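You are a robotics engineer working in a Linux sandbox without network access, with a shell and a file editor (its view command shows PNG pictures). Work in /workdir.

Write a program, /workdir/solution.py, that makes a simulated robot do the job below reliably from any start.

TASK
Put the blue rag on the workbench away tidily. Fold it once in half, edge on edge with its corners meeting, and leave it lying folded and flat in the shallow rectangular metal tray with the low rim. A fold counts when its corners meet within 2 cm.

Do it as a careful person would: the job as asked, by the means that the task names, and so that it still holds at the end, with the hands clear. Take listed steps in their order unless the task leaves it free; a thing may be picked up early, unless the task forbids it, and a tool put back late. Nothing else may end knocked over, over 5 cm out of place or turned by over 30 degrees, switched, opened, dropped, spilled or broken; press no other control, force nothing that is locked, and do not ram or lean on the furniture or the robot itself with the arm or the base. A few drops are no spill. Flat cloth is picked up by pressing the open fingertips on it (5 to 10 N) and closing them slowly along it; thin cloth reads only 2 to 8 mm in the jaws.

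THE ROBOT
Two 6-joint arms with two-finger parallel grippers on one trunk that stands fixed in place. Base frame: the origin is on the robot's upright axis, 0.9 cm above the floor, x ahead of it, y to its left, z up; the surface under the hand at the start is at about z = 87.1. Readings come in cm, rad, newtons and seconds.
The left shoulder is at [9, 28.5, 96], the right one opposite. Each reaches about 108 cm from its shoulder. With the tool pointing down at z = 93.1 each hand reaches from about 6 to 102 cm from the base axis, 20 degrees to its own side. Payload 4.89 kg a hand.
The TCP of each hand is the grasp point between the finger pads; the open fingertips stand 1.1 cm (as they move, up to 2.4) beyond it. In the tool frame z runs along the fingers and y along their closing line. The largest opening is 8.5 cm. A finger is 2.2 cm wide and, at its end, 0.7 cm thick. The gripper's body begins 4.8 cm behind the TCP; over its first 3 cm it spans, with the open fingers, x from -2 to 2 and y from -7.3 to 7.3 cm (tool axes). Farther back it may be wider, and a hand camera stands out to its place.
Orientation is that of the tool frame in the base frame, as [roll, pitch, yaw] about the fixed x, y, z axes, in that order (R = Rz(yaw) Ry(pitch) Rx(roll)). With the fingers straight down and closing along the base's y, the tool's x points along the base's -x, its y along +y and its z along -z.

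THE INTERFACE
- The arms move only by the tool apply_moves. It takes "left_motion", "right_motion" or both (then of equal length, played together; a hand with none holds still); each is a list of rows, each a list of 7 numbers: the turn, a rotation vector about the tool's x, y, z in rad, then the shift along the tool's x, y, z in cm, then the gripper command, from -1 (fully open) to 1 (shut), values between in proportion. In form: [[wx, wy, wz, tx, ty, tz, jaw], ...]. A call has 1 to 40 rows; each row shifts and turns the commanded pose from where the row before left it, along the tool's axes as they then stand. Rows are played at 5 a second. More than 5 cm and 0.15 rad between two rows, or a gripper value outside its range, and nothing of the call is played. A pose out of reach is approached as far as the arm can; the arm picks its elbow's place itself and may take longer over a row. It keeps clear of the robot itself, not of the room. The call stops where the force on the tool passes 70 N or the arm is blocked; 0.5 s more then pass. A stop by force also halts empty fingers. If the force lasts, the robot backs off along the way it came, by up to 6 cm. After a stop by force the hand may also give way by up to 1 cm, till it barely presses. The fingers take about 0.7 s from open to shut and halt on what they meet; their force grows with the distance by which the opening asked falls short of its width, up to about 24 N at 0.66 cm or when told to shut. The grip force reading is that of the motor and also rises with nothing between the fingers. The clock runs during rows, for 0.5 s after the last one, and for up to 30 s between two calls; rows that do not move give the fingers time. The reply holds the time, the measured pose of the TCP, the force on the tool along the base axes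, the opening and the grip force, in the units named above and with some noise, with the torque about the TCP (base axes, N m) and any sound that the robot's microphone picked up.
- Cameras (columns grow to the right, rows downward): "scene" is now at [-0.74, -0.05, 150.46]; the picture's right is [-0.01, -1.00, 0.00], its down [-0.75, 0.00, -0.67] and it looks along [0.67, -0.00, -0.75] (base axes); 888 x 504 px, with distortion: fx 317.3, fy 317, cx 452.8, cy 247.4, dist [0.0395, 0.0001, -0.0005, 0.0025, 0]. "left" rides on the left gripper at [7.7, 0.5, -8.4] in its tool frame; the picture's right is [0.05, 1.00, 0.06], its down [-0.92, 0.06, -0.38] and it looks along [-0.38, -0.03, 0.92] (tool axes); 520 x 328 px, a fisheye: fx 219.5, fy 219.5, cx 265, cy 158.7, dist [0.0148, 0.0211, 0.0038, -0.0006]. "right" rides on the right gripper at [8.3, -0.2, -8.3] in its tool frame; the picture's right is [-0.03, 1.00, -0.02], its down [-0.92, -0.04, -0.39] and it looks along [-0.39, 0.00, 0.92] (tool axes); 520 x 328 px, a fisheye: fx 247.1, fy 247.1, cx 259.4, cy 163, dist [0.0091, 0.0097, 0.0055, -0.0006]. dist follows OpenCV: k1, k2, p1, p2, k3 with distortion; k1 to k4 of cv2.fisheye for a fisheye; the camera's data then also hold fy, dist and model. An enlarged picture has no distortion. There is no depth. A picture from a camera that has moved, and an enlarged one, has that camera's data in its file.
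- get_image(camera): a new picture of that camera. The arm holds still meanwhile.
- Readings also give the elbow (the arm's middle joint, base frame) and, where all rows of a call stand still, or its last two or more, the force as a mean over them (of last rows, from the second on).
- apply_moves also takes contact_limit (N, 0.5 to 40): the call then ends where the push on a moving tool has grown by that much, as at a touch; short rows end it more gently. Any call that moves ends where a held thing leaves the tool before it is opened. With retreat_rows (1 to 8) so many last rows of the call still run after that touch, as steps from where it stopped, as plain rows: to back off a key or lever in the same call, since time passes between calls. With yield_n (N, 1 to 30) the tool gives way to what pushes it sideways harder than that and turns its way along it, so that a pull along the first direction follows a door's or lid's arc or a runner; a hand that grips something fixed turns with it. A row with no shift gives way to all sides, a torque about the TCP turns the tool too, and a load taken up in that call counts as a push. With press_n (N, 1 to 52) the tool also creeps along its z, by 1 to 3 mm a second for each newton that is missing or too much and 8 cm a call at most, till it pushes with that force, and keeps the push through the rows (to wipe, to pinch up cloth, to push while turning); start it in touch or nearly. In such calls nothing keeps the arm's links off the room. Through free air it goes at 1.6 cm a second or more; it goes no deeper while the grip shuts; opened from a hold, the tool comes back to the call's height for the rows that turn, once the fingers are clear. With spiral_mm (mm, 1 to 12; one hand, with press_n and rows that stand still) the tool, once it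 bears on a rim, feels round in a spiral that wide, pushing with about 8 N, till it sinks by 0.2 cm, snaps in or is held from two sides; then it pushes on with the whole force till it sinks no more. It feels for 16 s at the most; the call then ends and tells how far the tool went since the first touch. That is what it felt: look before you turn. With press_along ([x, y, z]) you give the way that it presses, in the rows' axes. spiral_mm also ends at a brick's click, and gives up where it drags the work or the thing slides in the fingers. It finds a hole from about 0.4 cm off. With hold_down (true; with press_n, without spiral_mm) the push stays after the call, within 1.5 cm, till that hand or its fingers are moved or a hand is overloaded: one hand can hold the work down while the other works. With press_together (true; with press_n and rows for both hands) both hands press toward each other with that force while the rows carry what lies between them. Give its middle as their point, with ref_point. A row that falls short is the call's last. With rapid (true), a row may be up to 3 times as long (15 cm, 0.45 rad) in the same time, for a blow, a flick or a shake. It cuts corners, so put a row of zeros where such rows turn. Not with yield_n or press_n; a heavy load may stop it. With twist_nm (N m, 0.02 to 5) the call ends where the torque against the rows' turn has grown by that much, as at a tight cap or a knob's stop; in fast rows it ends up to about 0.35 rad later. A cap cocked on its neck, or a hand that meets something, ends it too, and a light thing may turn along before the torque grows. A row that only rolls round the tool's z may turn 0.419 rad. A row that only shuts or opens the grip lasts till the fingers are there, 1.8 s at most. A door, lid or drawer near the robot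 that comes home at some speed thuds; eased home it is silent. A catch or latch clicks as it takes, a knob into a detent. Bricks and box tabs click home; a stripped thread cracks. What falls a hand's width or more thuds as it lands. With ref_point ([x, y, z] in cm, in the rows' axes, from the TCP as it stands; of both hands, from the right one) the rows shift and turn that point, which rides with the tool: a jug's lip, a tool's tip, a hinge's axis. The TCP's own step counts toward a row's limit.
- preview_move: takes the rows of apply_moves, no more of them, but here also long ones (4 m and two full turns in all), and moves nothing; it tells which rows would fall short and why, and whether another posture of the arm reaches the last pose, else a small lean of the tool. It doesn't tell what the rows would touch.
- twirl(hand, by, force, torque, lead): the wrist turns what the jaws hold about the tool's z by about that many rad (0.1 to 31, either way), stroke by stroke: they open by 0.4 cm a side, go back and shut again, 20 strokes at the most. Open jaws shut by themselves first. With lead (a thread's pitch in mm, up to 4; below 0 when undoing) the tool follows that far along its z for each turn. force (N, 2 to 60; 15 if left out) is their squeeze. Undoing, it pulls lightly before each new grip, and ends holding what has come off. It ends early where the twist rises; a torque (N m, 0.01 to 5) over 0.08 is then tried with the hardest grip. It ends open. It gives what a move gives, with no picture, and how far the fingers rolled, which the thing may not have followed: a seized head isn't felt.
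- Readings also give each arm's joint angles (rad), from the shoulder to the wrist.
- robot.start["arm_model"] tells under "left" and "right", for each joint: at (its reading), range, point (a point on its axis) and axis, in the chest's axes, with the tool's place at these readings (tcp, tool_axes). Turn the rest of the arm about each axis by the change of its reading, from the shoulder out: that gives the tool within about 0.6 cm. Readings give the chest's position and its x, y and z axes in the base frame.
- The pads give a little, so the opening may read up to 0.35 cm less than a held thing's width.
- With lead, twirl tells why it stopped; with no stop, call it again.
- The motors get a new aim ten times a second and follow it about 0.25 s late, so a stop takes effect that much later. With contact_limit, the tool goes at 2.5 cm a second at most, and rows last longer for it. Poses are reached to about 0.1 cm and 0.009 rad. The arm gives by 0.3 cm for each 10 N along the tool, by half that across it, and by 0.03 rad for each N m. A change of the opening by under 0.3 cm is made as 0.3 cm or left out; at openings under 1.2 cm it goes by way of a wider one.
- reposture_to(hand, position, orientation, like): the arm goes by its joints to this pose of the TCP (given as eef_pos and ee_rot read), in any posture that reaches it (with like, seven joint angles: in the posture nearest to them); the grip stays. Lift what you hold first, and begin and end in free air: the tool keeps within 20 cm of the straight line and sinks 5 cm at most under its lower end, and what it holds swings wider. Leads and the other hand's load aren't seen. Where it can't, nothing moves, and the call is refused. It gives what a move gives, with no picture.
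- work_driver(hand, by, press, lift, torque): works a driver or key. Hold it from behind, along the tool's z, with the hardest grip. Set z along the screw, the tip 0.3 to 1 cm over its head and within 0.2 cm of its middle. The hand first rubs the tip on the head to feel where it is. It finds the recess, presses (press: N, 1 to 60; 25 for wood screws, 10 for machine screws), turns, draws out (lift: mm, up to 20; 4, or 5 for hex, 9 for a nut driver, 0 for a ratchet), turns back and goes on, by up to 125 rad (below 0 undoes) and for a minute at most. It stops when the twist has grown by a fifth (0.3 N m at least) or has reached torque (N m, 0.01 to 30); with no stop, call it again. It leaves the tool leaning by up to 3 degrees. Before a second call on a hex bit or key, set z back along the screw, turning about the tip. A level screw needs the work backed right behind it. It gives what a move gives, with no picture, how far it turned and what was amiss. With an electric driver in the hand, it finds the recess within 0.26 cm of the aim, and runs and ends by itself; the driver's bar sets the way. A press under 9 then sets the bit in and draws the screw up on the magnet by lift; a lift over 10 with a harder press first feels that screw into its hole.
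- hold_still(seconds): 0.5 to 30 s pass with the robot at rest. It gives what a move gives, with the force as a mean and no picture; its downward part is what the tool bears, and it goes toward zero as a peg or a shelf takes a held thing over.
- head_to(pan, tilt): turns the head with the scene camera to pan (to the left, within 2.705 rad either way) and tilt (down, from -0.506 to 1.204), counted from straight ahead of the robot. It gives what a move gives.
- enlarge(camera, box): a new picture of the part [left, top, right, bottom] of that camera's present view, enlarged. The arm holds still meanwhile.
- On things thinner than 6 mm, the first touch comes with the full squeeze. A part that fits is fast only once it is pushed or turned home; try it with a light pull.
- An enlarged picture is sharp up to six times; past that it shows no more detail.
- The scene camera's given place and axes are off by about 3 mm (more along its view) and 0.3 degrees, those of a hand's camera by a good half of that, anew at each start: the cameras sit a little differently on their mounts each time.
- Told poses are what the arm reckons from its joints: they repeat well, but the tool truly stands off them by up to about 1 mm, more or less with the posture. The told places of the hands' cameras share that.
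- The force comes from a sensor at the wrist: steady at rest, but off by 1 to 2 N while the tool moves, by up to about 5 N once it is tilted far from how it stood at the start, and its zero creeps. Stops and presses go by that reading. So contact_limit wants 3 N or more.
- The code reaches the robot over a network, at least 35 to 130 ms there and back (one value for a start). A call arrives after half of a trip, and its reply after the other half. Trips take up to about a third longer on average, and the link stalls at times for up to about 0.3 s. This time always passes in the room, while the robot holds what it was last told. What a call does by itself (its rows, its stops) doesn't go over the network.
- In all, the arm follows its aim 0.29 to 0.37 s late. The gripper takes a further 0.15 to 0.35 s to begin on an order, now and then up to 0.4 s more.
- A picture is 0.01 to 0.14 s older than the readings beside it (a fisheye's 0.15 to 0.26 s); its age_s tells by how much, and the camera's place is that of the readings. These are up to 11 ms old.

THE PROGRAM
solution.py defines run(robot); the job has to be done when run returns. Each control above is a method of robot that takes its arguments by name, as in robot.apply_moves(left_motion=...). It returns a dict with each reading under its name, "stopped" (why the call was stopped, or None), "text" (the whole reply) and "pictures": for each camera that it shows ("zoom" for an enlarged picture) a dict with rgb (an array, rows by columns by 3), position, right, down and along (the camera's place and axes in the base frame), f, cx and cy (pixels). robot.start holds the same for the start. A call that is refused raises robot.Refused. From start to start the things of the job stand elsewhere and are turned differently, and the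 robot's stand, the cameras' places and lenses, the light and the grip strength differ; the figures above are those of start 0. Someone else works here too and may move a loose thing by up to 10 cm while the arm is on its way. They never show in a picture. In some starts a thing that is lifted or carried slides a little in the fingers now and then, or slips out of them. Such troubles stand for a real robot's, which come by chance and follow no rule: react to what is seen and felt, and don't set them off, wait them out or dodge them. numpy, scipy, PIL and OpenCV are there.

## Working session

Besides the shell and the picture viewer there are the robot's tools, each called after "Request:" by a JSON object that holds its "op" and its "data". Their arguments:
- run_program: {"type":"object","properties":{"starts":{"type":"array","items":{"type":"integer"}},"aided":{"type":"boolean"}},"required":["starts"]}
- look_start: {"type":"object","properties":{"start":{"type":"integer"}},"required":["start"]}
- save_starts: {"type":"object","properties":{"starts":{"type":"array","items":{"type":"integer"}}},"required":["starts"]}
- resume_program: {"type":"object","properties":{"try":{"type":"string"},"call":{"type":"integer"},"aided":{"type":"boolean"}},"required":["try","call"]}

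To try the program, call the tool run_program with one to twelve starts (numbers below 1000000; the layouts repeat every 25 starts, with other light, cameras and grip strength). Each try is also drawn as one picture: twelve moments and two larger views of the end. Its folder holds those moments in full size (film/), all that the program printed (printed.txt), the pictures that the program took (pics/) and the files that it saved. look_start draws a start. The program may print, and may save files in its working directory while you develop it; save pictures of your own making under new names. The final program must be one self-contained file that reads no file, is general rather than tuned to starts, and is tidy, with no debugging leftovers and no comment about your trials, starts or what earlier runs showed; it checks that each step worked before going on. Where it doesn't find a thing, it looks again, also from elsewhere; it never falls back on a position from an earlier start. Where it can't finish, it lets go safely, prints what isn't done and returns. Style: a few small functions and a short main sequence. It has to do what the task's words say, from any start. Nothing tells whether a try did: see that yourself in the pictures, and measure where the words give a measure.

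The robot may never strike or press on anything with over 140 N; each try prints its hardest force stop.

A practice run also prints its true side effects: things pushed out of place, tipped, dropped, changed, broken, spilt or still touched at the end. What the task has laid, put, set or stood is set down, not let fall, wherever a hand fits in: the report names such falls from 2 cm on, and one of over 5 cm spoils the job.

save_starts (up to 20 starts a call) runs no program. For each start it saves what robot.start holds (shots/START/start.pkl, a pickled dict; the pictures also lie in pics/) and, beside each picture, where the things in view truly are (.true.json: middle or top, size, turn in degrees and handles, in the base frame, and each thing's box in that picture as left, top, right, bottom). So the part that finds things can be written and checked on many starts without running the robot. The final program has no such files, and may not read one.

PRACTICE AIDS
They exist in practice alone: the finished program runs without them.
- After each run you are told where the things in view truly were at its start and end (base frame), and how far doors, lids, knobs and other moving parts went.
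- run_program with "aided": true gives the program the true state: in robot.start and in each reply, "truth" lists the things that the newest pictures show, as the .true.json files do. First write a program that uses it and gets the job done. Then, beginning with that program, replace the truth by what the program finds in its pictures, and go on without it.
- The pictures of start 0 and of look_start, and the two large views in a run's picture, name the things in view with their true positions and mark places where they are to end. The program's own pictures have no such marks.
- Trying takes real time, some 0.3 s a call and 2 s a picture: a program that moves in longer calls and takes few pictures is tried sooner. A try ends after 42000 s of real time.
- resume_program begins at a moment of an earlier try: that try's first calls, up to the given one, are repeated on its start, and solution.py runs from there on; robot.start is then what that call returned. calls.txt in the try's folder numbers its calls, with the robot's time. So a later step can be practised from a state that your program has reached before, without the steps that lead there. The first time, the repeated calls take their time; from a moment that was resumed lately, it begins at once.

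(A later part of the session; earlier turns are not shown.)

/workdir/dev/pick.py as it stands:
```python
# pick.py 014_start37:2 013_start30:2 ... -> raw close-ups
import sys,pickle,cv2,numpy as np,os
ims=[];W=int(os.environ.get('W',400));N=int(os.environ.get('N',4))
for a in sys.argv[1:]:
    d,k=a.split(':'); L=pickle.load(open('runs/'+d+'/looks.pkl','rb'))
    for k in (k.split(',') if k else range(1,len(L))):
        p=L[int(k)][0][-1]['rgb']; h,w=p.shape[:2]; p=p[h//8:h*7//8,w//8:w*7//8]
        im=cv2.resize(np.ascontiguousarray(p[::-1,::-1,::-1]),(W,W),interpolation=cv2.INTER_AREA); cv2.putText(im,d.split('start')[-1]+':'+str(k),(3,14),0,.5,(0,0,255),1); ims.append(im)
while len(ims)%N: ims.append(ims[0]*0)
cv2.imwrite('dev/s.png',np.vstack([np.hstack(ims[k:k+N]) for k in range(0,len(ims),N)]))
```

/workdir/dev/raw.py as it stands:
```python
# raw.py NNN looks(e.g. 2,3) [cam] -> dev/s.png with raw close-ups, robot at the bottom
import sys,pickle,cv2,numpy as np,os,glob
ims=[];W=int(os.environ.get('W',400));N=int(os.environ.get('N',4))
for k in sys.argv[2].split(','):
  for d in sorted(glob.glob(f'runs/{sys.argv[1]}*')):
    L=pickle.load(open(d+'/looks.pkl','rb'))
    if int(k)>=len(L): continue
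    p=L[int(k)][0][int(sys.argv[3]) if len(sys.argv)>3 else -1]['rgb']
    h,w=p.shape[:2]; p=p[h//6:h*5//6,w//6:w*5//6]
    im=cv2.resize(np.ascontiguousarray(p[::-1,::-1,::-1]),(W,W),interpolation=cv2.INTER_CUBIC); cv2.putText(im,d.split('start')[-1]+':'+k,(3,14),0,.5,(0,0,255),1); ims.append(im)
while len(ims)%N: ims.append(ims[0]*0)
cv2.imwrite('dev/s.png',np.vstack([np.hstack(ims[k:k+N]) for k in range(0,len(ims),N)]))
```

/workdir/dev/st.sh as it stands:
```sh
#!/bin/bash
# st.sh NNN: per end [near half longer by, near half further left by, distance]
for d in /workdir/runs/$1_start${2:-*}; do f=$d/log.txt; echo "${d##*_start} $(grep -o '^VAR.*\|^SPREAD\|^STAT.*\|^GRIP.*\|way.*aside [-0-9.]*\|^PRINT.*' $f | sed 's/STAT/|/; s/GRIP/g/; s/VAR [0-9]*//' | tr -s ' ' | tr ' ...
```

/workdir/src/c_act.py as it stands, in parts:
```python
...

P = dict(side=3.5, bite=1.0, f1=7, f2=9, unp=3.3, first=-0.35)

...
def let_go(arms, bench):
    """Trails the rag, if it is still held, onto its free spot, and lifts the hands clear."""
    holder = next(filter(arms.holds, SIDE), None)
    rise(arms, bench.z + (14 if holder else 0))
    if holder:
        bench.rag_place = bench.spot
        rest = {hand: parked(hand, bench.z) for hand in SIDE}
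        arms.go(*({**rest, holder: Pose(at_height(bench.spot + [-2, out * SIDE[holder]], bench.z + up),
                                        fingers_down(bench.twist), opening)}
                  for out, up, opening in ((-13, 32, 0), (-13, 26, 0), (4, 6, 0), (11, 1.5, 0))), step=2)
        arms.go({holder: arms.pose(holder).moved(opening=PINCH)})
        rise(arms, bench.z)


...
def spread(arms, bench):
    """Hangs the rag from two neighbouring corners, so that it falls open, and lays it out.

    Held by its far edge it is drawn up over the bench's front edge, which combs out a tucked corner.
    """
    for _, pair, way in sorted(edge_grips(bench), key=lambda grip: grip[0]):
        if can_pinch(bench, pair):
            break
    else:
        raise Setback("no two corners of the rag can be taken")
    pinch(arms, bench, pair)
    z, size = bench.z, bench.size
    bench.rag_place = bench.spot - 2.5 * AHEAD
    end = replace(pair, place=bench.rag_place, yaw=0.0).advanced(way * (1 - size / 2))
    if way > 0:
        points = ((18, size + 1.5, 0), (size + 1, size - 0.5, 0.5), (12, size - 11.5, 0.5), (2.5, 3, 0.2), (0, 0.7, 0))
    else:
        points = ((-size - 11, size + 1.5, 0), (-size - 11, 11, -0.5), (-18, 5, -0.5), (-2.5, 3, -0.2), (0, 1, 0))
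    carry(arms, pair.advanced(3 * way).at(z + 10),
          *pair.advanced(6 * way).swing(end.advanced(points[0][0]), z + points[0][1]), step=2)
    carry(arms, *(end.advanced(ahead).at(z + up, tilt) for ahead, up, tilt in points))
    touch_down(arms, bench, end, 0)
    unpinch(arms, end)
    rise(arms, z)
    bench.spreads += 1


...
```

Request:
{"op": "run_program", "data": {"starts": [177,179,180,182,185,187], "aided": true}}

```text
start 177: the program ran to its end; ended at 36 s after 29 calls; force stops 0; side effects: rag is still touched; picture: runs/021_start177/film.png
truly, at the start (base frame, cm): blue rag middle [72.5, 2.1, 88.4], its own corners [[61.8, -9.9, 88.3], [85.6, -8.1, 88.3], [73.9, -0.9, 88.8], [61.1, 14.2, 88.3]], 80% lying open; hatch lid pan top [74.3, -24.0, 88.3], turned -11.0 degrees; rough welded bracket middle [71.9, 42.2, 88.8], turned -20.0 degrees; rough welded bracket middle [63.0, 53.7, 88.8], turned -31.0 degrees; hatch lid pan middle [74.3, -24.0, 89.0], turned -11.0 degrees; sander switch middle [80.1, 47.5, 92.4], turned to -0.0 degrees (shut 0.0, open 36.0); sanding disc middle [90.7, 48.6, 100.7], turned to 0.0 degrees (shut 0.0, open 360.0)
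truly, at the end (base frame, cm): blue rag middle [70.0, 2.5, 88.4], its own corners [[60.7, -8.0, 88.3], [81.4, -9.8, 88.3], [81.2, 14.2, 88.3], [58.0, 12.0, 88.3]], 94% lying open; hatch lid pan top [74.3, -24.0, 88.3], turned -11.0 degrees; hatch lid pan middle [74.3, -24.0, 89.0], turned -11.0 degrees; right workbench drawer middle [77.7, 3.0, 74.3], slid to 0.0 (shut 0.0, open 38.5); rough welded bracket middle [71.9, 42.2, 88.8], turned -20.0 degrees; parts scale tare button middle [93.2, 21.9, 90.1], slid to -0.0 (shut 0.0, open 0.2); sander switch middle [80.1, 47.5, 92.4], turned to -0.0 degrees (shut 0.0, open 36.0); rough welded bracket middle [63.0, 53.7, 88.8], turned -31.0 degrees; parts bin middle [102.3, -1.4, 94.4], turned -82.0 degrees; hand brush middle [99.4, -14.0, 92.1], turned 6.0 degrees
truly, parts that move: sander switch turns from 0 (shut) to 36 (open) degrees: -0 at the start, -0 to -0 on the way, -0 at the end; sanding disc turns from 0 (shut) to 360 (open) degrees: 0 at the start, 0 to 0 on the way, 0 at the end; parts scale tare button slides from 0 (shut) to 2 (open) mm: -0 at the start, -0 to -0 on the way, -0 at the end; right workbench drawer slides from 0 (shut) to 385 (open) mm: 0 at the start, 0 to 0 on the way, 0 at the end
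EXC TypeError("unpinch() missing 1 required positional argument: 'pair'")

start 179: the program ran to its end; ended at 35 s after 34 calls; force stops 0; side effects: rag is still touched; picture: runs/021_start179/film.png
truly, at the start (base frame, cm): blue rag middle [73.4, -2.1, 87.8], its own corners [[62.1, -14.3, 87.5], [80.1, -15.7, 87.5], [85.8, 7.6, 87.5], [62.2, 9.9, 87.6]], 92% lying open; hatch lid pan top [75.2, -28.2, 87.6], turned 7.0 degrees; hatch lid pan middle [75.2, -28.2, 88.3], turned 7.0 degrees; rough welded bracket middle [74.3, 38.4, 88.1], turned 31.0 degrees; rough welded bracket middle [66.3, 55.1, 88.1], turned -12.0 degrees; right workbench drawer middle [78.8, -2.2, 73.6], slid to 0.0 (shut 0.0, open 38.5); sander switch middle [83.9, 42.2, 91.7], turned to -0.0 degrees (shut 0.0, open 36.0)
truly, at the end (base frame, cm): blue rag middle [70.7, -2.4, 87.7], its own corners [[58.6, -12.3, 87.6], [81.5, -15.1, 87.8], [82.3, 8.7, 87.5], [59.2, 7.6, 87.6]], 95% lying open; hatch lid pan middle [75.2, -28.2, 88.3], turned 7.0 degrees; right workbench drawer middle [78.8, -2.2, 73.6], slid to 0.0 (shut 0.0, open 38.5); rough welded bracket middle [74.3, 38.4, 88.1], turned 31.0 degrees; parts scale tare button middle [92.6, 20.9, 89.4], slid to -0.0 (shut 0.0, open 0.2); parts bin middle [101.7, -4.8, 93.7], turned -90.0 degrees; sander switch middle [83.9, 42.2, 91.7], turned to -0.0 degrees (shut 0.0, open 36.0); hand brush middle [99.5, -20.5, 91.3], turned 2.0 degrees; parts scale middle [102.6, 19.3, 88.4], turned -132.0 degrees
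truly, parts that move: right workbench drawer slides from 0 (shut) to 385 (open) mm: 0 at the start, 0 to 0 on the way, 0 at the end; sander switch turns from 0 (shut) to 36 (open) degrees: -0 at the start, -0 to -0 on the way, -0 at the end; parts scale tare button slides from 0 (shut) to 2 (open) mm: -0 at the start, -0 to -0 on the way, -0 at the end; sanding disc turns from 0 (shut) to 360 (open) degrees: 0 at the start, 0 to 0 on the way, 0 at the end
EXC TypeError("unpinch() missing 1 required positional argument: 'pair'")

start 180: the program ran to its end; ended at 40 s after 33 calls; force stops 0; side effects: rag is still touched; picture: runs/021_start180/film.png
truly, at the start (base frame, cm): blue rag middle [75.7, 1.4, 88.6], its own corners [[65.4, -12.8, 88.5], [77.9, 4.0, 89.5], [87.2, 12.9, 88.5], [63.4, 11.3, 88.6]], 85% lying open; hatch lid pan top [68.8, -31.9, 88.6], turned 80.0 degrees; hatch lid pan middle [68.8, -31.9, 89.2], turned 80.0 degrees; rough welded bracket middle [70.3, 39.2, 89.1], turned 55.0 degrees; right workbench drawer middle [80.8, 0.3, 74.6], slid to 0.0 (shut 0.0, open 38.5)
truly, at the end (base frame, cm): blue rag middle [72.9, 1.7, 88.6], its own corners [[61.5, -10.6, 88.5], [85.2, -9.5, 88.5], [83.2, 14.5, 88.5], [60.8, 10.0, 88.6]], 96% lying open; hatch lid pan top [68.8, -31.9, 88.6], turned 80.0 degrees; hatch lid pan middle [68.8, -31.9, 89.2], turned 80.0 degrees; right workbench drawer middle [80.8, 0.3, 74.6], slid to 0.0 (shut 0.0, open 38.5); rough welded bracket middle [70.3, 39.2, 89.1], turned 55.0 degrees; parts bin middle [104.6, -6.7, 94.7], turned -90.0 degrees; parts scale middle [104.9, 15.7, 89.3], turned -71.0 degrees
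truly, parts that move: right workbench drawer slides from 0 (shut) to 385 (open) mm: 0 at the start, 0 to 0 on the way, 0 at the end; sanding disc turns from 0 (shut) to 360 (open) degrees: 0 at the start, 0 to 0 on the way, 0 at the end; sander switch turns from 0 (shut) to 36 (open) degrees: -0 at the start, -0 to -0 on the way, -0 at the end; parts scale tare button slides from 0 (shut) to 2 (open) mm: -0 at the start, -0 to -0 on the way, -0 at the end
EXC TypeError("unpinch() missing 1 required positional argument: 'pair'")

start 182: the program ran to its end; ended at 38 s after 34 calls; force stops 0; side effects: rag is still touched; picture: runs/021_start182/film.png
truly, at the start (base frame, cm): blue rag middle [75.0, 11.3, 87.4], its own corners [[64.6, -1.9, 87.3], [88.3, 1.5, 87.3], [79.4, 11.0, 87.5], [62.5, 22.2, 87.4]], 86% lying open; hatch lid pan top [77.2, -22.4, 87.4], turned 3.0 degrees; rough welded bracket middle [66.4, 53.8, 87.8], turned 42.0 degrees; sander switch middle [78.2, 56.6, 91.5], turned to -0.0 degrees (shut 0.0, open 36.0); rough welded bracket middle [61.5, 67.8, 87.8], turned -33.0 degrees; sanding disc middle [88.6, 58.6, 99.7], turned to 0.0 degrees (shut 0.0, open 360.0); hatch lid pan middle [77.2, -22.4, 88.0], turned 3.0 degrees
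truly, at the end (base frame, cm): blue rag middle [72.2, 11.4, 87.5], its own corners [[62.6, 0.1, 87.3], [83.7, -0.6, 87.3], [83.2, 23.5, 87.3], [62.1, 17.3, 87.3]], 94% lying open; hatch lid pan top [77.2, -22.4, 87.4], turned 3.0 degrees; right workbench drawer middle [79.5, 12.1, 73.3], slid to 0.0 (shut 0.0, open 38.5); hatch lid pan middle [77.2, -22.4, 88.0], turned 3.0 degrees; rough welded bracket middle [66.4, 53.8, 87.8], turned 42.0 degrees; parts scale tare button middle [100.6, 17.3, 89.1], slid to -0.0 (shut 0.0, open 0.2); sander switch middle [78.2, 56.6, 91.5], turned to -0.0 degrees (shut 0.0, open 36.0); parts scale middle [102.9, 27.3, 88.1], turned -46.0 degrees; parts bin middle [105.7, 3.5, 93.5], turned -84.0 degrees
truly, parts that move: sander switch turns from 0 (shut) to 36 (open) degrees: -0 at the start, -0 to -0 on the way, -0 at the end; sanding disc turns from 0 (shut) to 360 (open) degrees: 0 at the start, 0 to 0 on the way, 0 at the end; parts scale tare button slides from 0 (shut) to 2 (open) mm: -0 at the start, -0 to -0 on the way, -0 at the end; right workbench drawer slides from 0 (shut) to 385 (open) mm: 0 at the start, 0 to 0 on the way, 0 at the end
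EXC TypeError("unpinch() missing 1 required positional argument: 'pair'")

start 185: the program ran to its end; ended at 36 s after 29 calls; force stops 0; side effects: rag is still touched; picture: runs/021_start185/film.png
truly, at the start (base frame, cm): blue rag middle [79.9, 8.3, 87.8], its own corners [[71.1, -7.0, 87.5], [93.9, 0.4, 87.5], [86.4, 23.1, 87.5], [67.3, 16.8, 87.6]], 93% lying open; hatch lid pan top [84.1, -25.2, 87.6], turned 7.0 degrees; rough welded bracket middle [67.1, 45.3, 88.1], turned 48.0 degrees; hatch lid pan middle [84.1, -25.2, 88.2], turned 7.0 degrees
truly, at the end (base frame, cm): blue rag middle [75.9, 9.2, 87.8], its own corners [[65.9, -1.6, 87.7], [87.8, -2.1, 87.6], [86.4, 21.8, 87.5], [64.5, 18.0, 87.6]], 91% lying open; hatch lid pan top [84.1, -25.2, 87.6], turned 7.0 degrees; right workbench drawer middle [85.0, 5.9, 73.6], slid to 0.0 (shut 0.0, open 38.5); rough welded bracket middle [67.1, 45.3, 88.1], turned 48.0 degrees; parts scale tare button middle [95.6, 21.3, 89.4], slid to -0.0 (shut 0.0, open 0.2); hatch lid pan middle [84.1, -25.2, 88.2], turned 7.0 degrees; sander switch middle [85.2, 50.5, 91.7], turned to -0.0 degrees (shut 0.0, open 36.0); parts scale middle [105.8, 22.4, 88.3], turned -117.0 degrees; rough welded bracket middle [74.6, 56.7, 88.1], turned -14.0 degrees; parts bin middle [110.3, -0.5, 93.7], turned -91.0 degrees
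truly, parts that move: parts scale tare button slides from 0 (shut) to 2 (open) mm: -0 at the start, -0 to -0 on the way, -0 at the end; sanding disc turns from 0 (shut) to 360 (open) degrees: 0 at the start, 0 to 0 on the way, 0 at the end; sander switch turns from 0 (shut) to 36 (open) degrees: -0 at the start, -0 to -0 on the way, -0 at the end; right workbench drawer slides from 0 (shut) to 385 (open) mm: 0 at the start, 0 to 0 on the way, 0 at the end
EXC TypeError("unpinch() missing 1 required positional argument: 'pair'")

start 187: the program ran to its end; ended at 41 s after 34 calls; force stops 0; side effects: rag is still touched; picture: runs/021_start187/film.png
truly, at the start (base frame, cm): blue rag middle [78.7, 1.1, 87.6], its own corners [[66.2, -11.0, 87.5], [90.2, -11.3, 87.5], [90.2, 12.8, 87.5], [71.7, 6.4, 88.1]], 98% lying open; hatch lid pan top [68.2, -28.3, 87.5], turned -23.0 degrees; rough welded bracket middle [77.3, 45.8, 88.0], turned 22.0 degrees; hatch lid pan middle [68.2, -28.3, 88.2], turned -23.0 degrees; sander switch middle [90.1, 44.6, 91.6], turned to -0.0 degrees (shut 0.0, open 36.0); rough welded bracket middle [76.2, 57.5, 88.0], turned 62.0 degrees; sanding disc middle [100.6, 44.7, 99.9], turned to 0.0 degrees (shut 0.0, open 360.0)
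truly, at the end (base frame, cm): blue rag middle [76.8, 1.3, 87.5], its own corners [[64.7, -11.1, 87.5], [88.0, -9.0, 87.5], [88.3, 11.0, 87.5], [65.0, 13.1, 87.5]], 96% lying open; parts scale tare button middle [101.1, 1.7, 89.3], slid to -0.0 (shut 0.0, open 0.2); right workbench drawer middle [83.4, 0.5, 73.5], slid to 0.0 (shut 0.0, open 38.5); parts bin middle [107.7, -13.1, 93.6], turned -94.0 degrees; parts scale middle [110.2, 6.5, 88.3], turned -95.0 degrees; hatch lid pan middle [68.2, -28.3, 88.2], turned -23.0 degrees; hand brush middle [102.8, -27.8, 91.3], turned 0.0 degrees; sanding disc middle [100.6, 44.7, 99.9], turned to 0.0 degrees (shut 0.0, open 360.0)
truly, parts that move: sander switch turns from 0 (shut) to 36 (open) degrees: -0 at the start, -0 to -0 on the way, -0 at the end; sanding disc turns from 0 (shut) to 360 (open) degrees: 0 at the start, 0 to 0 on the way, 0 at the end; parts scale tare button slides from 0 (shut) to 2 (open) mm: -0 at the start, -0 to -0 on the way, -0 at the end; right workbench drawer slides from 0 (shut) to 385 (open) mm: 0 at the start, 0 to 0 on the way, 0 at the end
EXC TypeError("unpinch() missing 1 required positional argument: 'pair'")
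```

```bash
cd /workdir && dev/st.sh 021; W=280 N=6 python3 dev/raw.py 021 2,-2,-1; grep -h "^misfit" runs/02[01]*/log.txt | sort -k2 -n | tail -3
```

```text
177  None SPREAD g 0.23 0.13 PRINT EXC TypeError("unpinch() missing 1 required positional argument: 'pair'")  box 23.7x23.6 rag2.4 margin -26.3 
179  None SPREAD g 0.15 0.15 PRINT EXC TypeError("unpinch() missing 1 required positional argument: 'pair'")  box 25.3x23.0 rag5.3 margin -29.2 
180  None SPREAD g 0.23 0.15 PRINT EXC TypeError("unpinch() missing 1 required positional argument: 'pair'")  box 24.7x24.3 rag2.0 margin -32.8 
182  None SPREAD g 0.2 0.16 PRINT EXC TypeError("unpinch() missing 1 required positional argument: 'pair'")  box 23.7x23.5 rag2.5 margin -35.2 
185  None SPREAD g 0.24 0.16 PRINT EXC TypeError("unpinch() missing 1 required positional argument: 'pair'")  box 24.4x23.3 rag3.1 margin -37.5 
187  None SPREAD g 0.11 0.11 PRINT EXC TypeError("unpinch() missing 1 required positional argument: 'pair'")  box 24.4x24.4 rag4.1 margin -36.5 
misfit 2.8
misfit 3.3
misfit 4.5
```

View /workdir/dev/s.png

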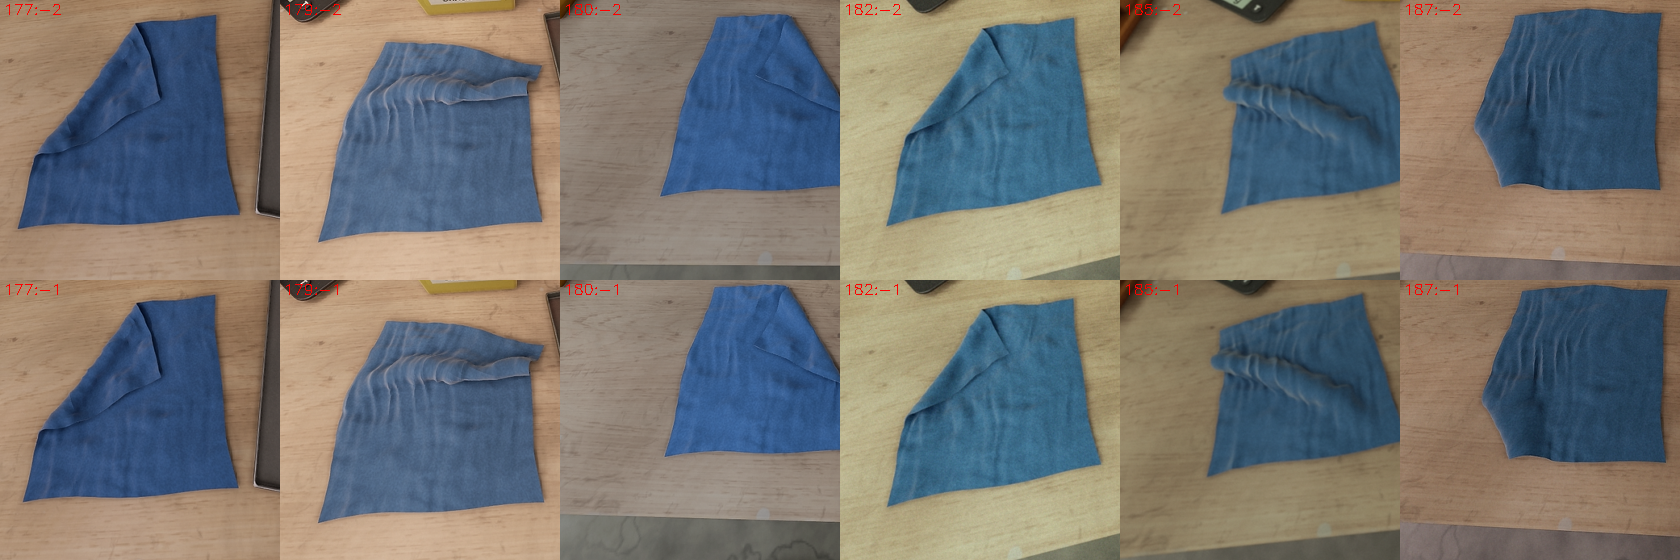

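```bash
cd /workdir && sed -i 's/unpinch(arms, end)/unpinch(arms, bench, end)/; s/moved(opening=PINCH)/moved(opening=bench.gape)/; s/side=3.5/side=3.0/' src/c_act.py && cat > dev/var.py <<'E'

VAR = {4: dict(side=2.5), 7: dict(side=2.5)}
E
dev/build.sh dev/hook.py dev/var.py; python3 -m pyflakes solution.py 2>&1 | head; python3 dev/dry.py | cut -c1-3,85-
```

```text
python3.13: No module named pyflakes
0 1 ok yaw 1.52 way -1 aside 6.0 cost 1.04 t1.6 319 -0.1 0.5 4.1
2 1] ok yaw 1.38 way -1 aside 6.0 cost 0.96 t1.7 312 -0.0 0.5 4.1
3 9ok yaw 1.62 way -1 aside 4.5 cost 0.88 t1.8 318 -0.3 0.5 4.5
4 2)] ok yaw 1.69 way -1 aside 4.5 cost 1.16 t2.0 320 -0.1 0.5 4.7
5 1 ok yaw -0.17 way 1 aside 0.0 cost 0.49 t1.4 309 -0.0 0.5 3.4
6 1 ok yaw 0.28 way 1 aside 0.0 cost 0.48 t1.5 312 -0.0 0.52 3.6
7 1 ok yaw 1.62 way -1 aside 1.5 cost 0.69 t1.7 320 -0.3 0.5 4.3
10 ] ok yaw 1.69 way -1 aside 3.0 cost 1.14 t1.7 323 -0.1 0.61 4.3
1 1)] ok yaw 1.40 way -1 aside 4.5 cost 1.09 t1.8 315 -0.1 0.5 4.4
8 8ok yaw 1.75 way -1 aside 4.5 cost 0.98 t2.1 320 -0.2 0.57 5.3
12 e)] ok yaw 1.17 way -1 aside 0.0 cost 0.22 t1.2 335 -0.2 0.35 3.0
```

Request:
{"op": "run_program", "data": {"starts": [177,179,180,182,185,187], "aided": true}}

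```text
start 177: the program ran to its end; ended at 294 s after 157 calls; force stops 0; side effects: none; picture: runs/022_start177/film.png
truly, at the start (base frame, cm): blue rag middle [72.5, 2.1, 88.4], its own corners [[61.8, -9.9, 88.3], [85.6, -8.1, 88.3], [73.9, -0.9, 88.8], [61.1, 14.2, 88.3]], 80% lying open; hatch lid pan top [74.3, -24.0, 88.3], turned -11.0 degrees; rough welded bracket middle [71.9, 42.2, 88.8], turned -20.0 degrees; rough welded bracket middle [63.0, 53.7, 88.8], turned -31.0 degrees; hatch lid pan middle [74.3, -24.0, 89.0], turned -11.0 degrees; sander switch middle [80.1, 47.5, 92.4], turned to -0.0 degrees (shut 0.0, open 36.0); sanding disc middle [90.7, 48.6, 100.7], turned to 0.0 degrees (shut 0.0, open 360.0)
truly, at the end (base frame, cm): blue rag middle [74.2, -24.3, 88.9], its own corners [[87.8, -21.4, 88.9], [86.7, -20.8, 88.9], [63.9, -16.4, 88.7], [64.7, -16.6, 88.7]], 52% lying open; hatch lid pan top [74.3, -24.0, 88.3], turned -11.0 degrees; hatch lid pan middle [74.3, -24.0, 89.0], turned -11.0 degrees; hand brush middle [99.4, -14.0, 92.1], turned 6.0 degrees
truly, parts that move: sander switch turns from 0 (shut) to 36 (open) degrees: -0 at the start, -0 to -0 on the way, -0 at the end; sanding disc turns from 0 (shut) to 360 (open) degrees: 0 at the start, 0 to 0 on the way, 0 at the end; parts scale tare button slides from 0 (shut) to 2 (open) mm: -0 at the start, -0 to -0 on the way, -0 at the end; right workbench drawer slides from 0 (shut) to 385 (open) mm: 0 at the start, 0 to 0 on the way, 0 at the end

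start 179: the program ran to its end; ended at 143 s after 92 calls; force stops 0; side effects: none; picture: runs/022_start179/film.png
truly, at the start (base frame, cm): blue rag middle [73.4, -2.1, 87.8], its own corners [[62.1, -14.3, 87.5], [80.1, -15.7, 87.5], [85.8, 7.6, 87.5], [62.2, 9.9, 87.6]], 92% lying open; hatch lid pan top [75.2, -28.2, 87.6], turned 7.0 degrees; hatch lid pan middle [75.2, -28.2, 88.3], turned 7.0 degrees; rough welded bracket middle [74.3, 38.4, 88.1], turned 31.0 degrees; rough welded bracket middle [66.3, 55.1, 88.1], turned -12.0 degrees; right workbench drawer middle [78.8, -2.2, 73.6], slid to 0.0 (shut 0.0, open 38.5); sander switch middle [83.9, 42.2, 91.7], turned to -0.0 degrees (shut 0.0, open 36.0)
truly, at the end (base frame, cm): blue rag middle [75.4, -27.7, 88.2], its own corners [[87.2, -20.8, 88.4], [86.7, -20.7, 88.7], [63.2, -23.5, 88.5], [63.6, -23.4, 88.3]], 51% lying open; hatch lid pan top [75.2, -28.2, 87.6], turned 7.0 degrees; hatch lid pan middle [75.2, -28.2, 88.3], turned 7.0 degrees; hand brush middle [99.5, -20.5, 91.3], turned 2.0 degrees
truly, parts that move: right workbench drawer slides from 0 (shut) to 385 (open) mm: 0 at the start, 0 to 0 on the way, 0 at the end; sander switch turns from 0 (shut) to 36 (open) degrees: -0 at the start, -0 to -0 on the way, -0 at the end; parts scale tare button slides from 0 (shut) to 2 (open) mm: -0 at the start, -0 to -0 on the way, -0 at the end; sanding disc turns from 0 (shut) to 360 (open) degrees: 0 at the start, 0 to 0 on the way, 0 at the end

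start 180: the program ran to its end; ended at 141 s after 91 calls; force stops 0; side effects: none; picture: runs/022_start180/film.png
truly, at the start (base frame, cm): blue rag middle [75.7, 1.4, 88.6], its own corners [[65.4, -12.8, 88.5], [77.9, 4.0, 89.5], [87.2, 12.9, 88.5], [63.4, 11.3, 88.6]], 85% lying open; hatch lid pan top [68.8, -31.9, 88.6], turned 80.0 degrees; hatch lid pan middle [68.8, -31.9, 89.2], turned 80.0 degrees; rough welded bracket middle [70.3, 39.2, 89.1], turned 55.0 degrees; right workbench drawer middle [80.8, 0.3, 74.6], slid to 0.0 (shut 0.0, open 38.5)
truly, at the end (base frame, cm): blue rag middle [68.1, -32.3, 89.0], its own corners [[60.4, -43.5, 89.2], [60.4, -43.1, 89.1], [65.2, -19.7, 89.1], [64.4, -20.5, 89.2]], 52% lying open; hatch lid pan top [68.8, -31.9, 88.6], turned 80.0 degrees; hatch lid pan middle [68.8, -31.9, 89.2], turned 80.0 degrees
truly, parts that move: right workbench drawer slides from 0 (shut) to 385 (open) mm: 0 at the start, 0 to 0 on the way, 0 at the end; sanding disc turns from 0 (shut) to 360 (open) degrees: 0 at the start, 0 to 0 on the way, 0 at the end; sander switch turns from 0 (shut) to 36 (open) degrees: -0 at the start, -0 to -0 on the way, -0 at the end; parts scale tare button slides from 0 (shut) to 2 (open) mm: -0 at the start, -0 to -0 on the way, -0 at the end

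start 182: the program ran to its end; ended at 145 s after 92 calls; force stops 0; side effects: none; picture: runs/022_start182/film.png
truly, at the start (base frame, cm): blue rag middle [75.0, 11.3, 87.4], its own corners [[64.6, -1.9, 87.3], [88.3, 1.5, 87.3], [79.4, 11.0, 87.5], [62.5, 22.2, 87.4]], 86% lying open; hatch lid pan top [77.2, -22.4, 87.4], turned 3.0 degrees; rough welded bracket middle [66.4, 53.8, 87.8], turned 42.0 degrees; sander switch middle [78.2, 56.6, 91.5], turned to -0.0 degrees (shut 0.0, open 36.0); rough welded bracket middle [61.5, 67.8, 87.8], turned -33.0 degrees; sanding disc middle [88.6, 58.6, 99.7], turned to 0.0 degrees (shut 0.0, open 360.0); hatch lid pan middle [77.2, -22.4, 88.0], turned 3.0 degrees
truly, at the end (base frame, cm): blue rag middle [76.7, -22.3, 87.9], its own corners [[88.4, -16.0, 88.4], [88.3, -15.8, 88.6], [64.5, -17.3, 87.8], [65.5, -18.0, 87.9]], 52% lying open; hatch lid pan top [77.2, -22.4, 87.4], turned 3.0 degrees; hatch lid pan middle [77.2, -22.4, 88.0], turned 3.0 degrees; hand brush middle [103.4, -11.9, 91.1], turned 10.0 degrees
truly, parts that move: sander switch turns from 0 (shut) to 36 (open) degrees: -0 at the start, -0 to -0 on the way, -0 at the end; sanding disc turns from 0 (shut) to 360 (open) degrees: 0 at the start, 0 to 0 on the way, 0 at the end; parts scale tare button slides from 0 (shut) to 2 (open) mm: -0 at the start, -0 to -0 on the way, -0 at the end; right workbench drawer slides from 0 (shut) to 385 (open) mm: 0 at the start, 0 to 0 on the way, 0 at the end

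start 185: the program ran to its end; ended at 148 s after 87 calls; force stops 0; side effects: none; picture: runs/022_start185/film.png
truly, at the start (base frame, cm): blue rag middle [79.9, 8.3, 87.8], its own corners [[71.1, -7.0, 87.5], [93.9, 0.4, 87.5], [86.4, 23.1, 87.5], [67.3, 16.8, 87.6]], 93% lying open; hatch lid pan top [84.1, -25.2, 87.6], turned 7.0 degrees; rough welded bracket middle [67.1, 45.3, 88.1], turned 48.0 degrees; hatch lid pan middle [84.1, -25.2, 88.2], turned 7.0 degrees
truly, at the end (base frame, cm): blue rag middle [84.1, -24.8, 88.2], its own corners [[96.1, -18.1, 88.2], [95.4, -17.9, 88.5], [71.7, -20.4, 88.0], [72.6, -20.3, 87.9]], 52% lying open; hatch lid pan top [84.1, -25.2, 87.6], turned 7.0 degrees; hatch lid pan middle [84.1, -25.2, 88.2], turned 7.0 degrees; hand brush middle [108.1, -17.1, 91.3], turned 8.0 degrees
truly, parts that move: parts scale tare button slides from 0 (shut) to 2 (open) mm: -0 at the start, -0 to -0 on the way, -0 at the end; sanding disc turns from 0 (shut) to 360 (open) degrees: 0 at the start, 0 to 0 on the way, 0 at the end; sander switch turns from 0 (shut) to 36 (open) degrees: -0 at the start, -0 to -0 on the way, -0 at the end; right workbench drawer slides from 0 (shut) to 385 (open) mm: 0 at the start, 0 to 0 on the way, 0 at the end

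start 187: the program ran to its end; ended at 153 s after 92 calls; force stops 0; side effects: none; picture: runs/022_start187/film.png
truly, at the start (base frame, cm): blue rag middle [78.7, 1.1, 87.6], its own corners [[66.2, -11.0, 87.5], [90.2, -11.3, 87.5], [90.2, 12.8, 87.5], [71.7, 6.4, 88.1]], 98% lying open; hatch lid pan top [68.2, -28.3, 87.5], turned -23.0 degrees; rough welded bracket middle [77.3, 45.8, 88.0], turned 22.0 degrees; hatch lid pan middle [68.2, -28.3, 88.2], turned -23.0 degrees; sander switch middle [90.1, 44.6, 91.6], turned to -0.0 degrees (shut 0.0, open 36.0); rough welded bracket middle [76.2, 57.5, 88.0], turned 62.0 degrees; sanding disc middle [100.6, 44.7, 99.9], turned to 0.0 degrees (shut 0.0, open 360.0)
truly, at the end (base frame, cm): blue rag middle [67.4, -28.6, 88.0], its own corners [[81.2, -28.2, 87.9], [80.5, -27.8, 88.0], [58.6, -18.9, 88.0], [58.7, -19.5, 87.9]], 52% lying open; hatch lid pan top [68.2, -28.3, 87.5], turned -23.0 degrees; hatch lid pan middle [68.2, -28.3, 88.2], turned -23.0 degrees
truly, parts that move: sander switch turns from 0 (shut) to 36 (open) degrees: -0 at the start, -0 to -0 on the way, -0 at the end; sanding disc turns from 0 (shut) to 360 (open) degrees: 0 at the start, 0 to 0 on the way, 0 at the end; parts scale tare button slides from 0 (shut) to 2 (open) mm: -0 at the start, -0 to -0 on the way, -0 at the end; right workbench drawer slides from 0 (shut) to 385 (open) mm: 0 at the start, 0 to 0 on the way, 0 at the end
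```

```bash
cd /workdir && dev/st.sh 022; W=280 N=6 python3 dev/raw.py 022 2,-2,-1; grep -h "^misfit" runs/022*/log.txt | sort -k2 -n | tail -3
```

```text
177  None SPREAD g 0.17 0.17 g 0.17 0.17 | L [ 0.9 -0.7 1.1] R [ 0.2 -0.4 0.5] h1.7 way -1 aside 6.0 g 0.17 0.17 | L [-0. -2. 2.] R [-3.1 -1.9 3.7] h1.5 SPREAD g 0.17 0.13 g 0.17 0.23 | L [ 0.6 -0.9 1.1] R [ 0.3 -0.8 0.9] h1.3 way -1 aside 4.5 g 0.17 0.17 | L [-0.1 -0.8 0.8] R [-0.4 -1.2 1.3] h1.5  box 24.9x12.6 rag1.0 margin 1.4 
179  {'side': 2.5} SPREAD g 0.15 0.15 g 0.24 0.21 | L [ 0.9 -0.3 1. ] R [ 0.2 -0.3 0.4] h1.7 way -1 aside 3.0 g 0.15 0.15 | L [ 0.1 -0.4 0.5] R [-0.2 -0.5 0.6] h1.0  box 24.5x12.3 rag1.0 margin 1.3 
180  None SPREAD g 0.15 0.23 g 0.15 0.15 | L [ 0.6 -0.9 1.1] R [ 0. -0.2 0.3] h1.4 way 1 aside 0.0 g 0.15 0.19 | L [ 0.6 -0.9 1.1] R [-0.1 -0.4 0.4] h0.6  box 25.0x12.4 rag1.0 margin 1.3 
182  {'side': 2.5} SPREAD g 0.2 0.44 g 0.2 0.4 | L [ 0.4 -0.9 1. ] R [0.4 0. 0.4] h1.5 way -1 aside 1.5 g 0.2 0.2 | L [-0.8 -0.9 1.2] R [-0.2 -0.1 0.3] h1.2  box 24.5x12.4 rag1.0 margin 1.8 
185  None SPREAD g 0.2 0.16 g 0.16 0.2 | L [ 0.8 -1. 1.3] R [ 0.5 -0.4 0.7] h2.5 way -1 aside 3.0 g 0.16 0.16 | L [-0. -0.9 0.9] R [-0.3 -0.7 0.8] h1.4  box 24.3x12.3 rag0.9 margin 1.6 
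187  None SPREAD g 0.11 0.17 g 0.2 0.17 | L [ 0.4 -0.2 0.5] R [ 0.5 -0.6 0.8] h1.1 way -1 aside 0.0 g 0.17 0.17 | L [-0.5 -0.3 0.6] R [-0.1 -0.8 0.8] h0.8  box 25.0x12.7 rag1.0 margin 1.5 
misfit 2.0
misfit 2.6
misfit 3.2
```

View /workdir/dev/s.png

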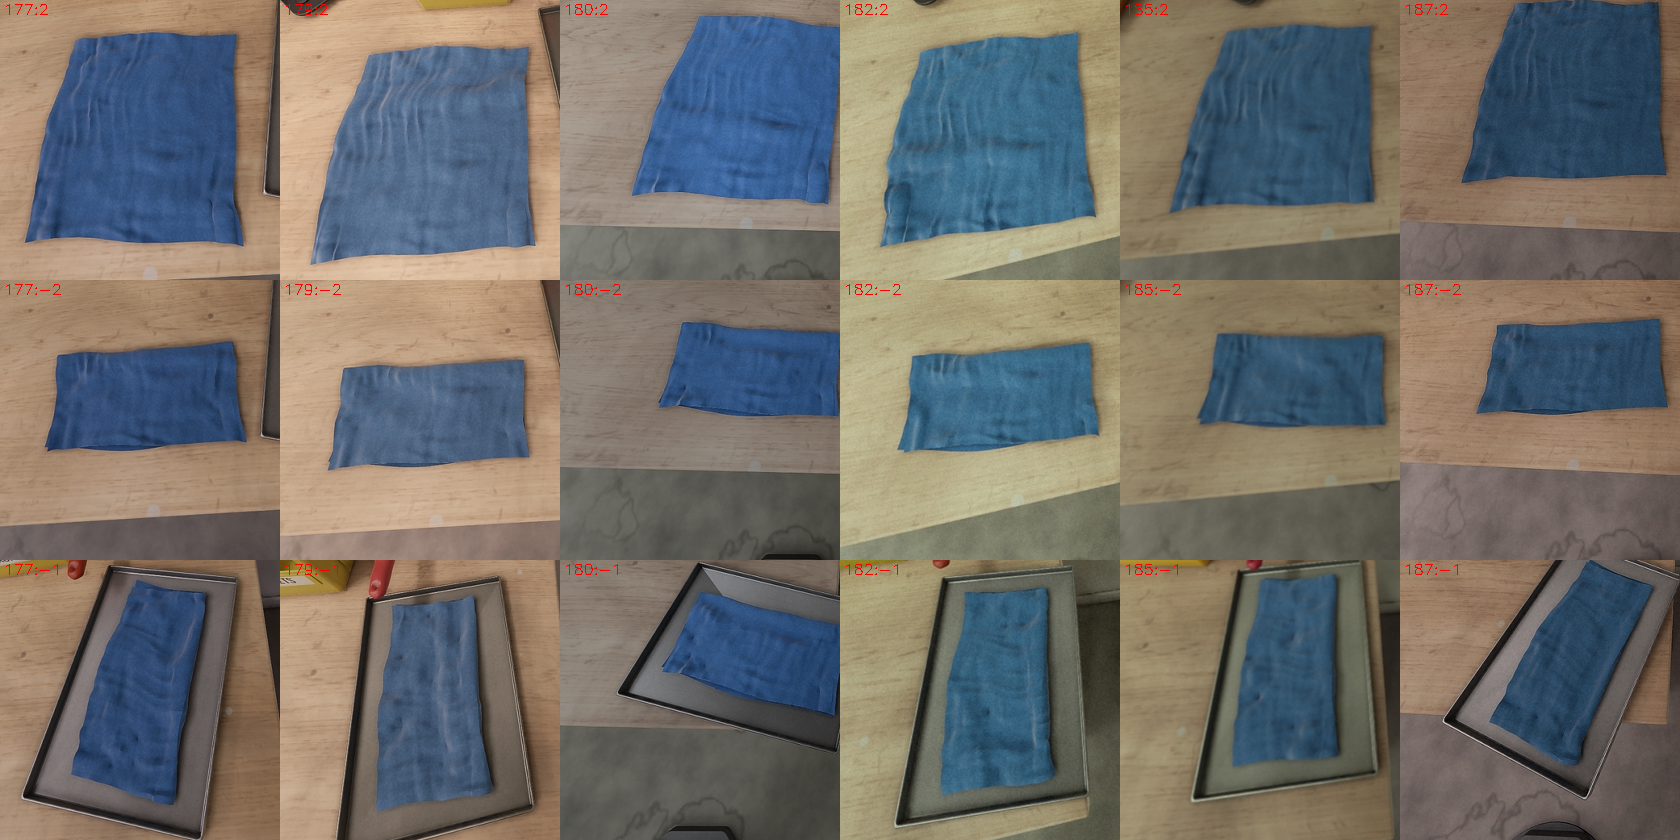

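```bash
cd /workdir && cp -r src dev/src_v6; awk '/PUT_IN_TRAY/{n++} n==1' runs/022_start177/log.txt | sed '/SPREAD/q' | cut -c1-210; W=400 python3 dev/pick.py 022_start177:3,4,5
```

```text
PUT_IN_TRAY
plan_landing yaw 1.39 way -1 aside 6.0 cost 0.97
PINCH [72.   2.8] yaw -0.02 span 19.4 tilt 0.0
  63 t=104.2 n=14  l[73.37, 12.48, 108.61] F[ 0.2 -0.5  0. ] w2.15 g0.0 r[73.01, -6.86, 108.75] F[-0.6 -0.2  0.4] w2.21 g0.0
  64 t=106.0 n=5  l[73.32, 12.56, 93.26] F[-0.2 -0.2 -0.4] w2.15 g0.0 r[72.87, -6.93, 93.13] F[-0.3  0.2  0.6] w2.21 g0.1
  65 t=108.4 n=12 {'contact_limit': 4} l[73.35, 12.59, 90.74] F[ 0.1 -0.1  1.6] w2.21 g0.3 r[72.9, -6.94, 90.77] F[-0.4  0.1  1.7] w2.24 g0.7
misfit 1.3
misfit 0.0
  68 t=111.3 n=9 {'press_n': 9} l[72.25, 12.62, 90.69] F[ 2.5 -0.7  8.1] w0.17 g95.5 r[71.96, -6.9, 90.92] F[ 1.5 -0.2 12. ] w0.17 g95.2
  68 TRUE [[61.7, -9.9, 88.3], [61.3, -9.1, 88.3], [62.3, 14.8, 88.5], [61.5, 13.8, 88.6]] h1.2 0.49 MEET [0.9 1.3]
GRIP 0.17 0.17
  69 t=116.7 n=23  l[61.4, -5.22, 105.56] F[ 0.  -0.1 -0.4] w0.17 g95.4 r[80.56, -8.75, 105.26] F[-0.6 -0.3 -0.2] w0.17 g95.7
  69 TRUE [[84.0, -9.9, 93.7], [82.6, -8.6, 91.7], [59.6, -4.4, 92.3], [61.2, -4.9, 92.3]] h12.2 0.12 MEET [2.8 1.7]
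  70 TRUE [[84.1, -9.8, 93.7], [82.7, -8.3, 91.7], [59.7, -4.1, 92.4], [61.3, -4.7, 92.3]] h12.2 0.12 MEET [2.9 1.7]
  71 TRUE [[84.1, -9.7, 93.7], [82.7, -8.1, 91.8], [59.6, -4.6, 92.3], [61.1, -5.1, 92.3]] h12.1 0.12 MEET [2.9 1.6]
find_tray [ 73.7 -23.6] -11 [28.5 19.5] 0.54
  72 t=123.4 n=25  l[63.07, -27.27, 91.91] F[ 0.3 -0.5 -0.4] w0.17 g95.8 r[82.43, -31.37, 91.87] F[-0.9  0.6  0.8] w0.17 g95.2
  72 TRUE [[88.3, -23.9, 89.2], [87.2, -20.9, 88.7], [63.6, -16.1, 88.7], [65.6, -16.7, 88.7]] h1.8 0.53 MEET [3.2 2.1]
  73 t=125.0 n=1  l[62.95, -27.54, 92.42] F[ 0.5 -0.6 -0.7] w2.24 g0.1 r[82.39, -31.63, 92.47] F[-0.4  0.1  0.3] w2.24 g0.0
  73 TRUE [[88.3, -23.9, 89.3], [87.2, -20.7, 88.7], [63.7, -16.1, 88.7], [65.6, -16.7, 88.7]] h1.8 0.54 MEET [3.4 2. ]
  74 t=126.4 n=3  l[62.79, -28.39, 95.87] F[-0.1 -0.5 -0.5] w2.24 g0.1 r[82.19, -32.6, 95.86] F[-0.3 -0.2  0.2] w2.24 g0.2
  75 t=128.0 n=1  l[62.95, -27.2, 95.91] F[-0.1 -0.6 -0.3] w0.0 g76.9 r[82.42, -31.36, 95.89] F[ 0.  -0.1  0.4] w0.0 g76.5
  76 t=131.7 n=13 {'contact_limit': 3} l[63.06, -27.31, 91.29] F[ 0.5 -1.1  0.2] w0.0 g75.9 r[82.43, -31.39, 91.27] F[-0.6 -0.5  1.3] w0.0 g76.5
  76 TRUE [[88.6, -23.8, 89.2], [87.3, -20.3, 88.7], [63.7, -16.5, 88.7], [65.7, -16.9, 88.7]] h1.2 0.55 MEET [3.8 2. ]
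  77 t=133.9 n=7  l[62.89, -26.95, 108.58] F[ 0.  -0.7 -0.6] w0.0 g76.1 r[82.44, -31.39, 108.57] F[-0.4 -0.6  0. ] w0.0 g76.4
  77 TRUE [[88.5, -23.7, 89.3], [87.3, -20.3, 88.7], [63.7, -16.5, 88.7], [65.7, -16.9, 88.7]] h1.5 0.55 MEET [3.7 2. ]
  78 t=137.6 n=14  l[73.22, 11.79, 115.85] F[ 0.  -0.6 -0.3] w8.48 g0.1 r[73.25, -7.71, 115.96] F[-0.1  0.2 -0.1] w8.51 g0.0
  79 t=141.3 n=14  l[51.94, 33.88, 118.82] F[-0.2 -0.7 -0.4] w8.48 g0.1 r[74.78, -24.18, 119.6] F[-0.5 -0.1  0.4] w8.51 g0.0
find_tray [ 73.9 -24.9] -10 [27.5 19. ] 0.69
  83 t=145.7 n=14  l[67.04, -12.12, 118.93] F[-0.2 -0.2 -0.4] w8.48 g0.0 r[74.72, -36.24, 119.91] F[-0.2  0.6  0.5] w8.51 g0.1
rag_pictures 4
look c[ 74.7 -24.1] A294 sides[23.3 12.1 23.4 11.9] box 26.0x13.1 rag2.2 skew0.4 ang[96 81 86 89 86] open False folded False margin -0.2 z 88.4 size 24.3
STAT L [-0. -2.  2.] R [-3.1 -1.9  3.7] h1.5
look 
SPREAD
```

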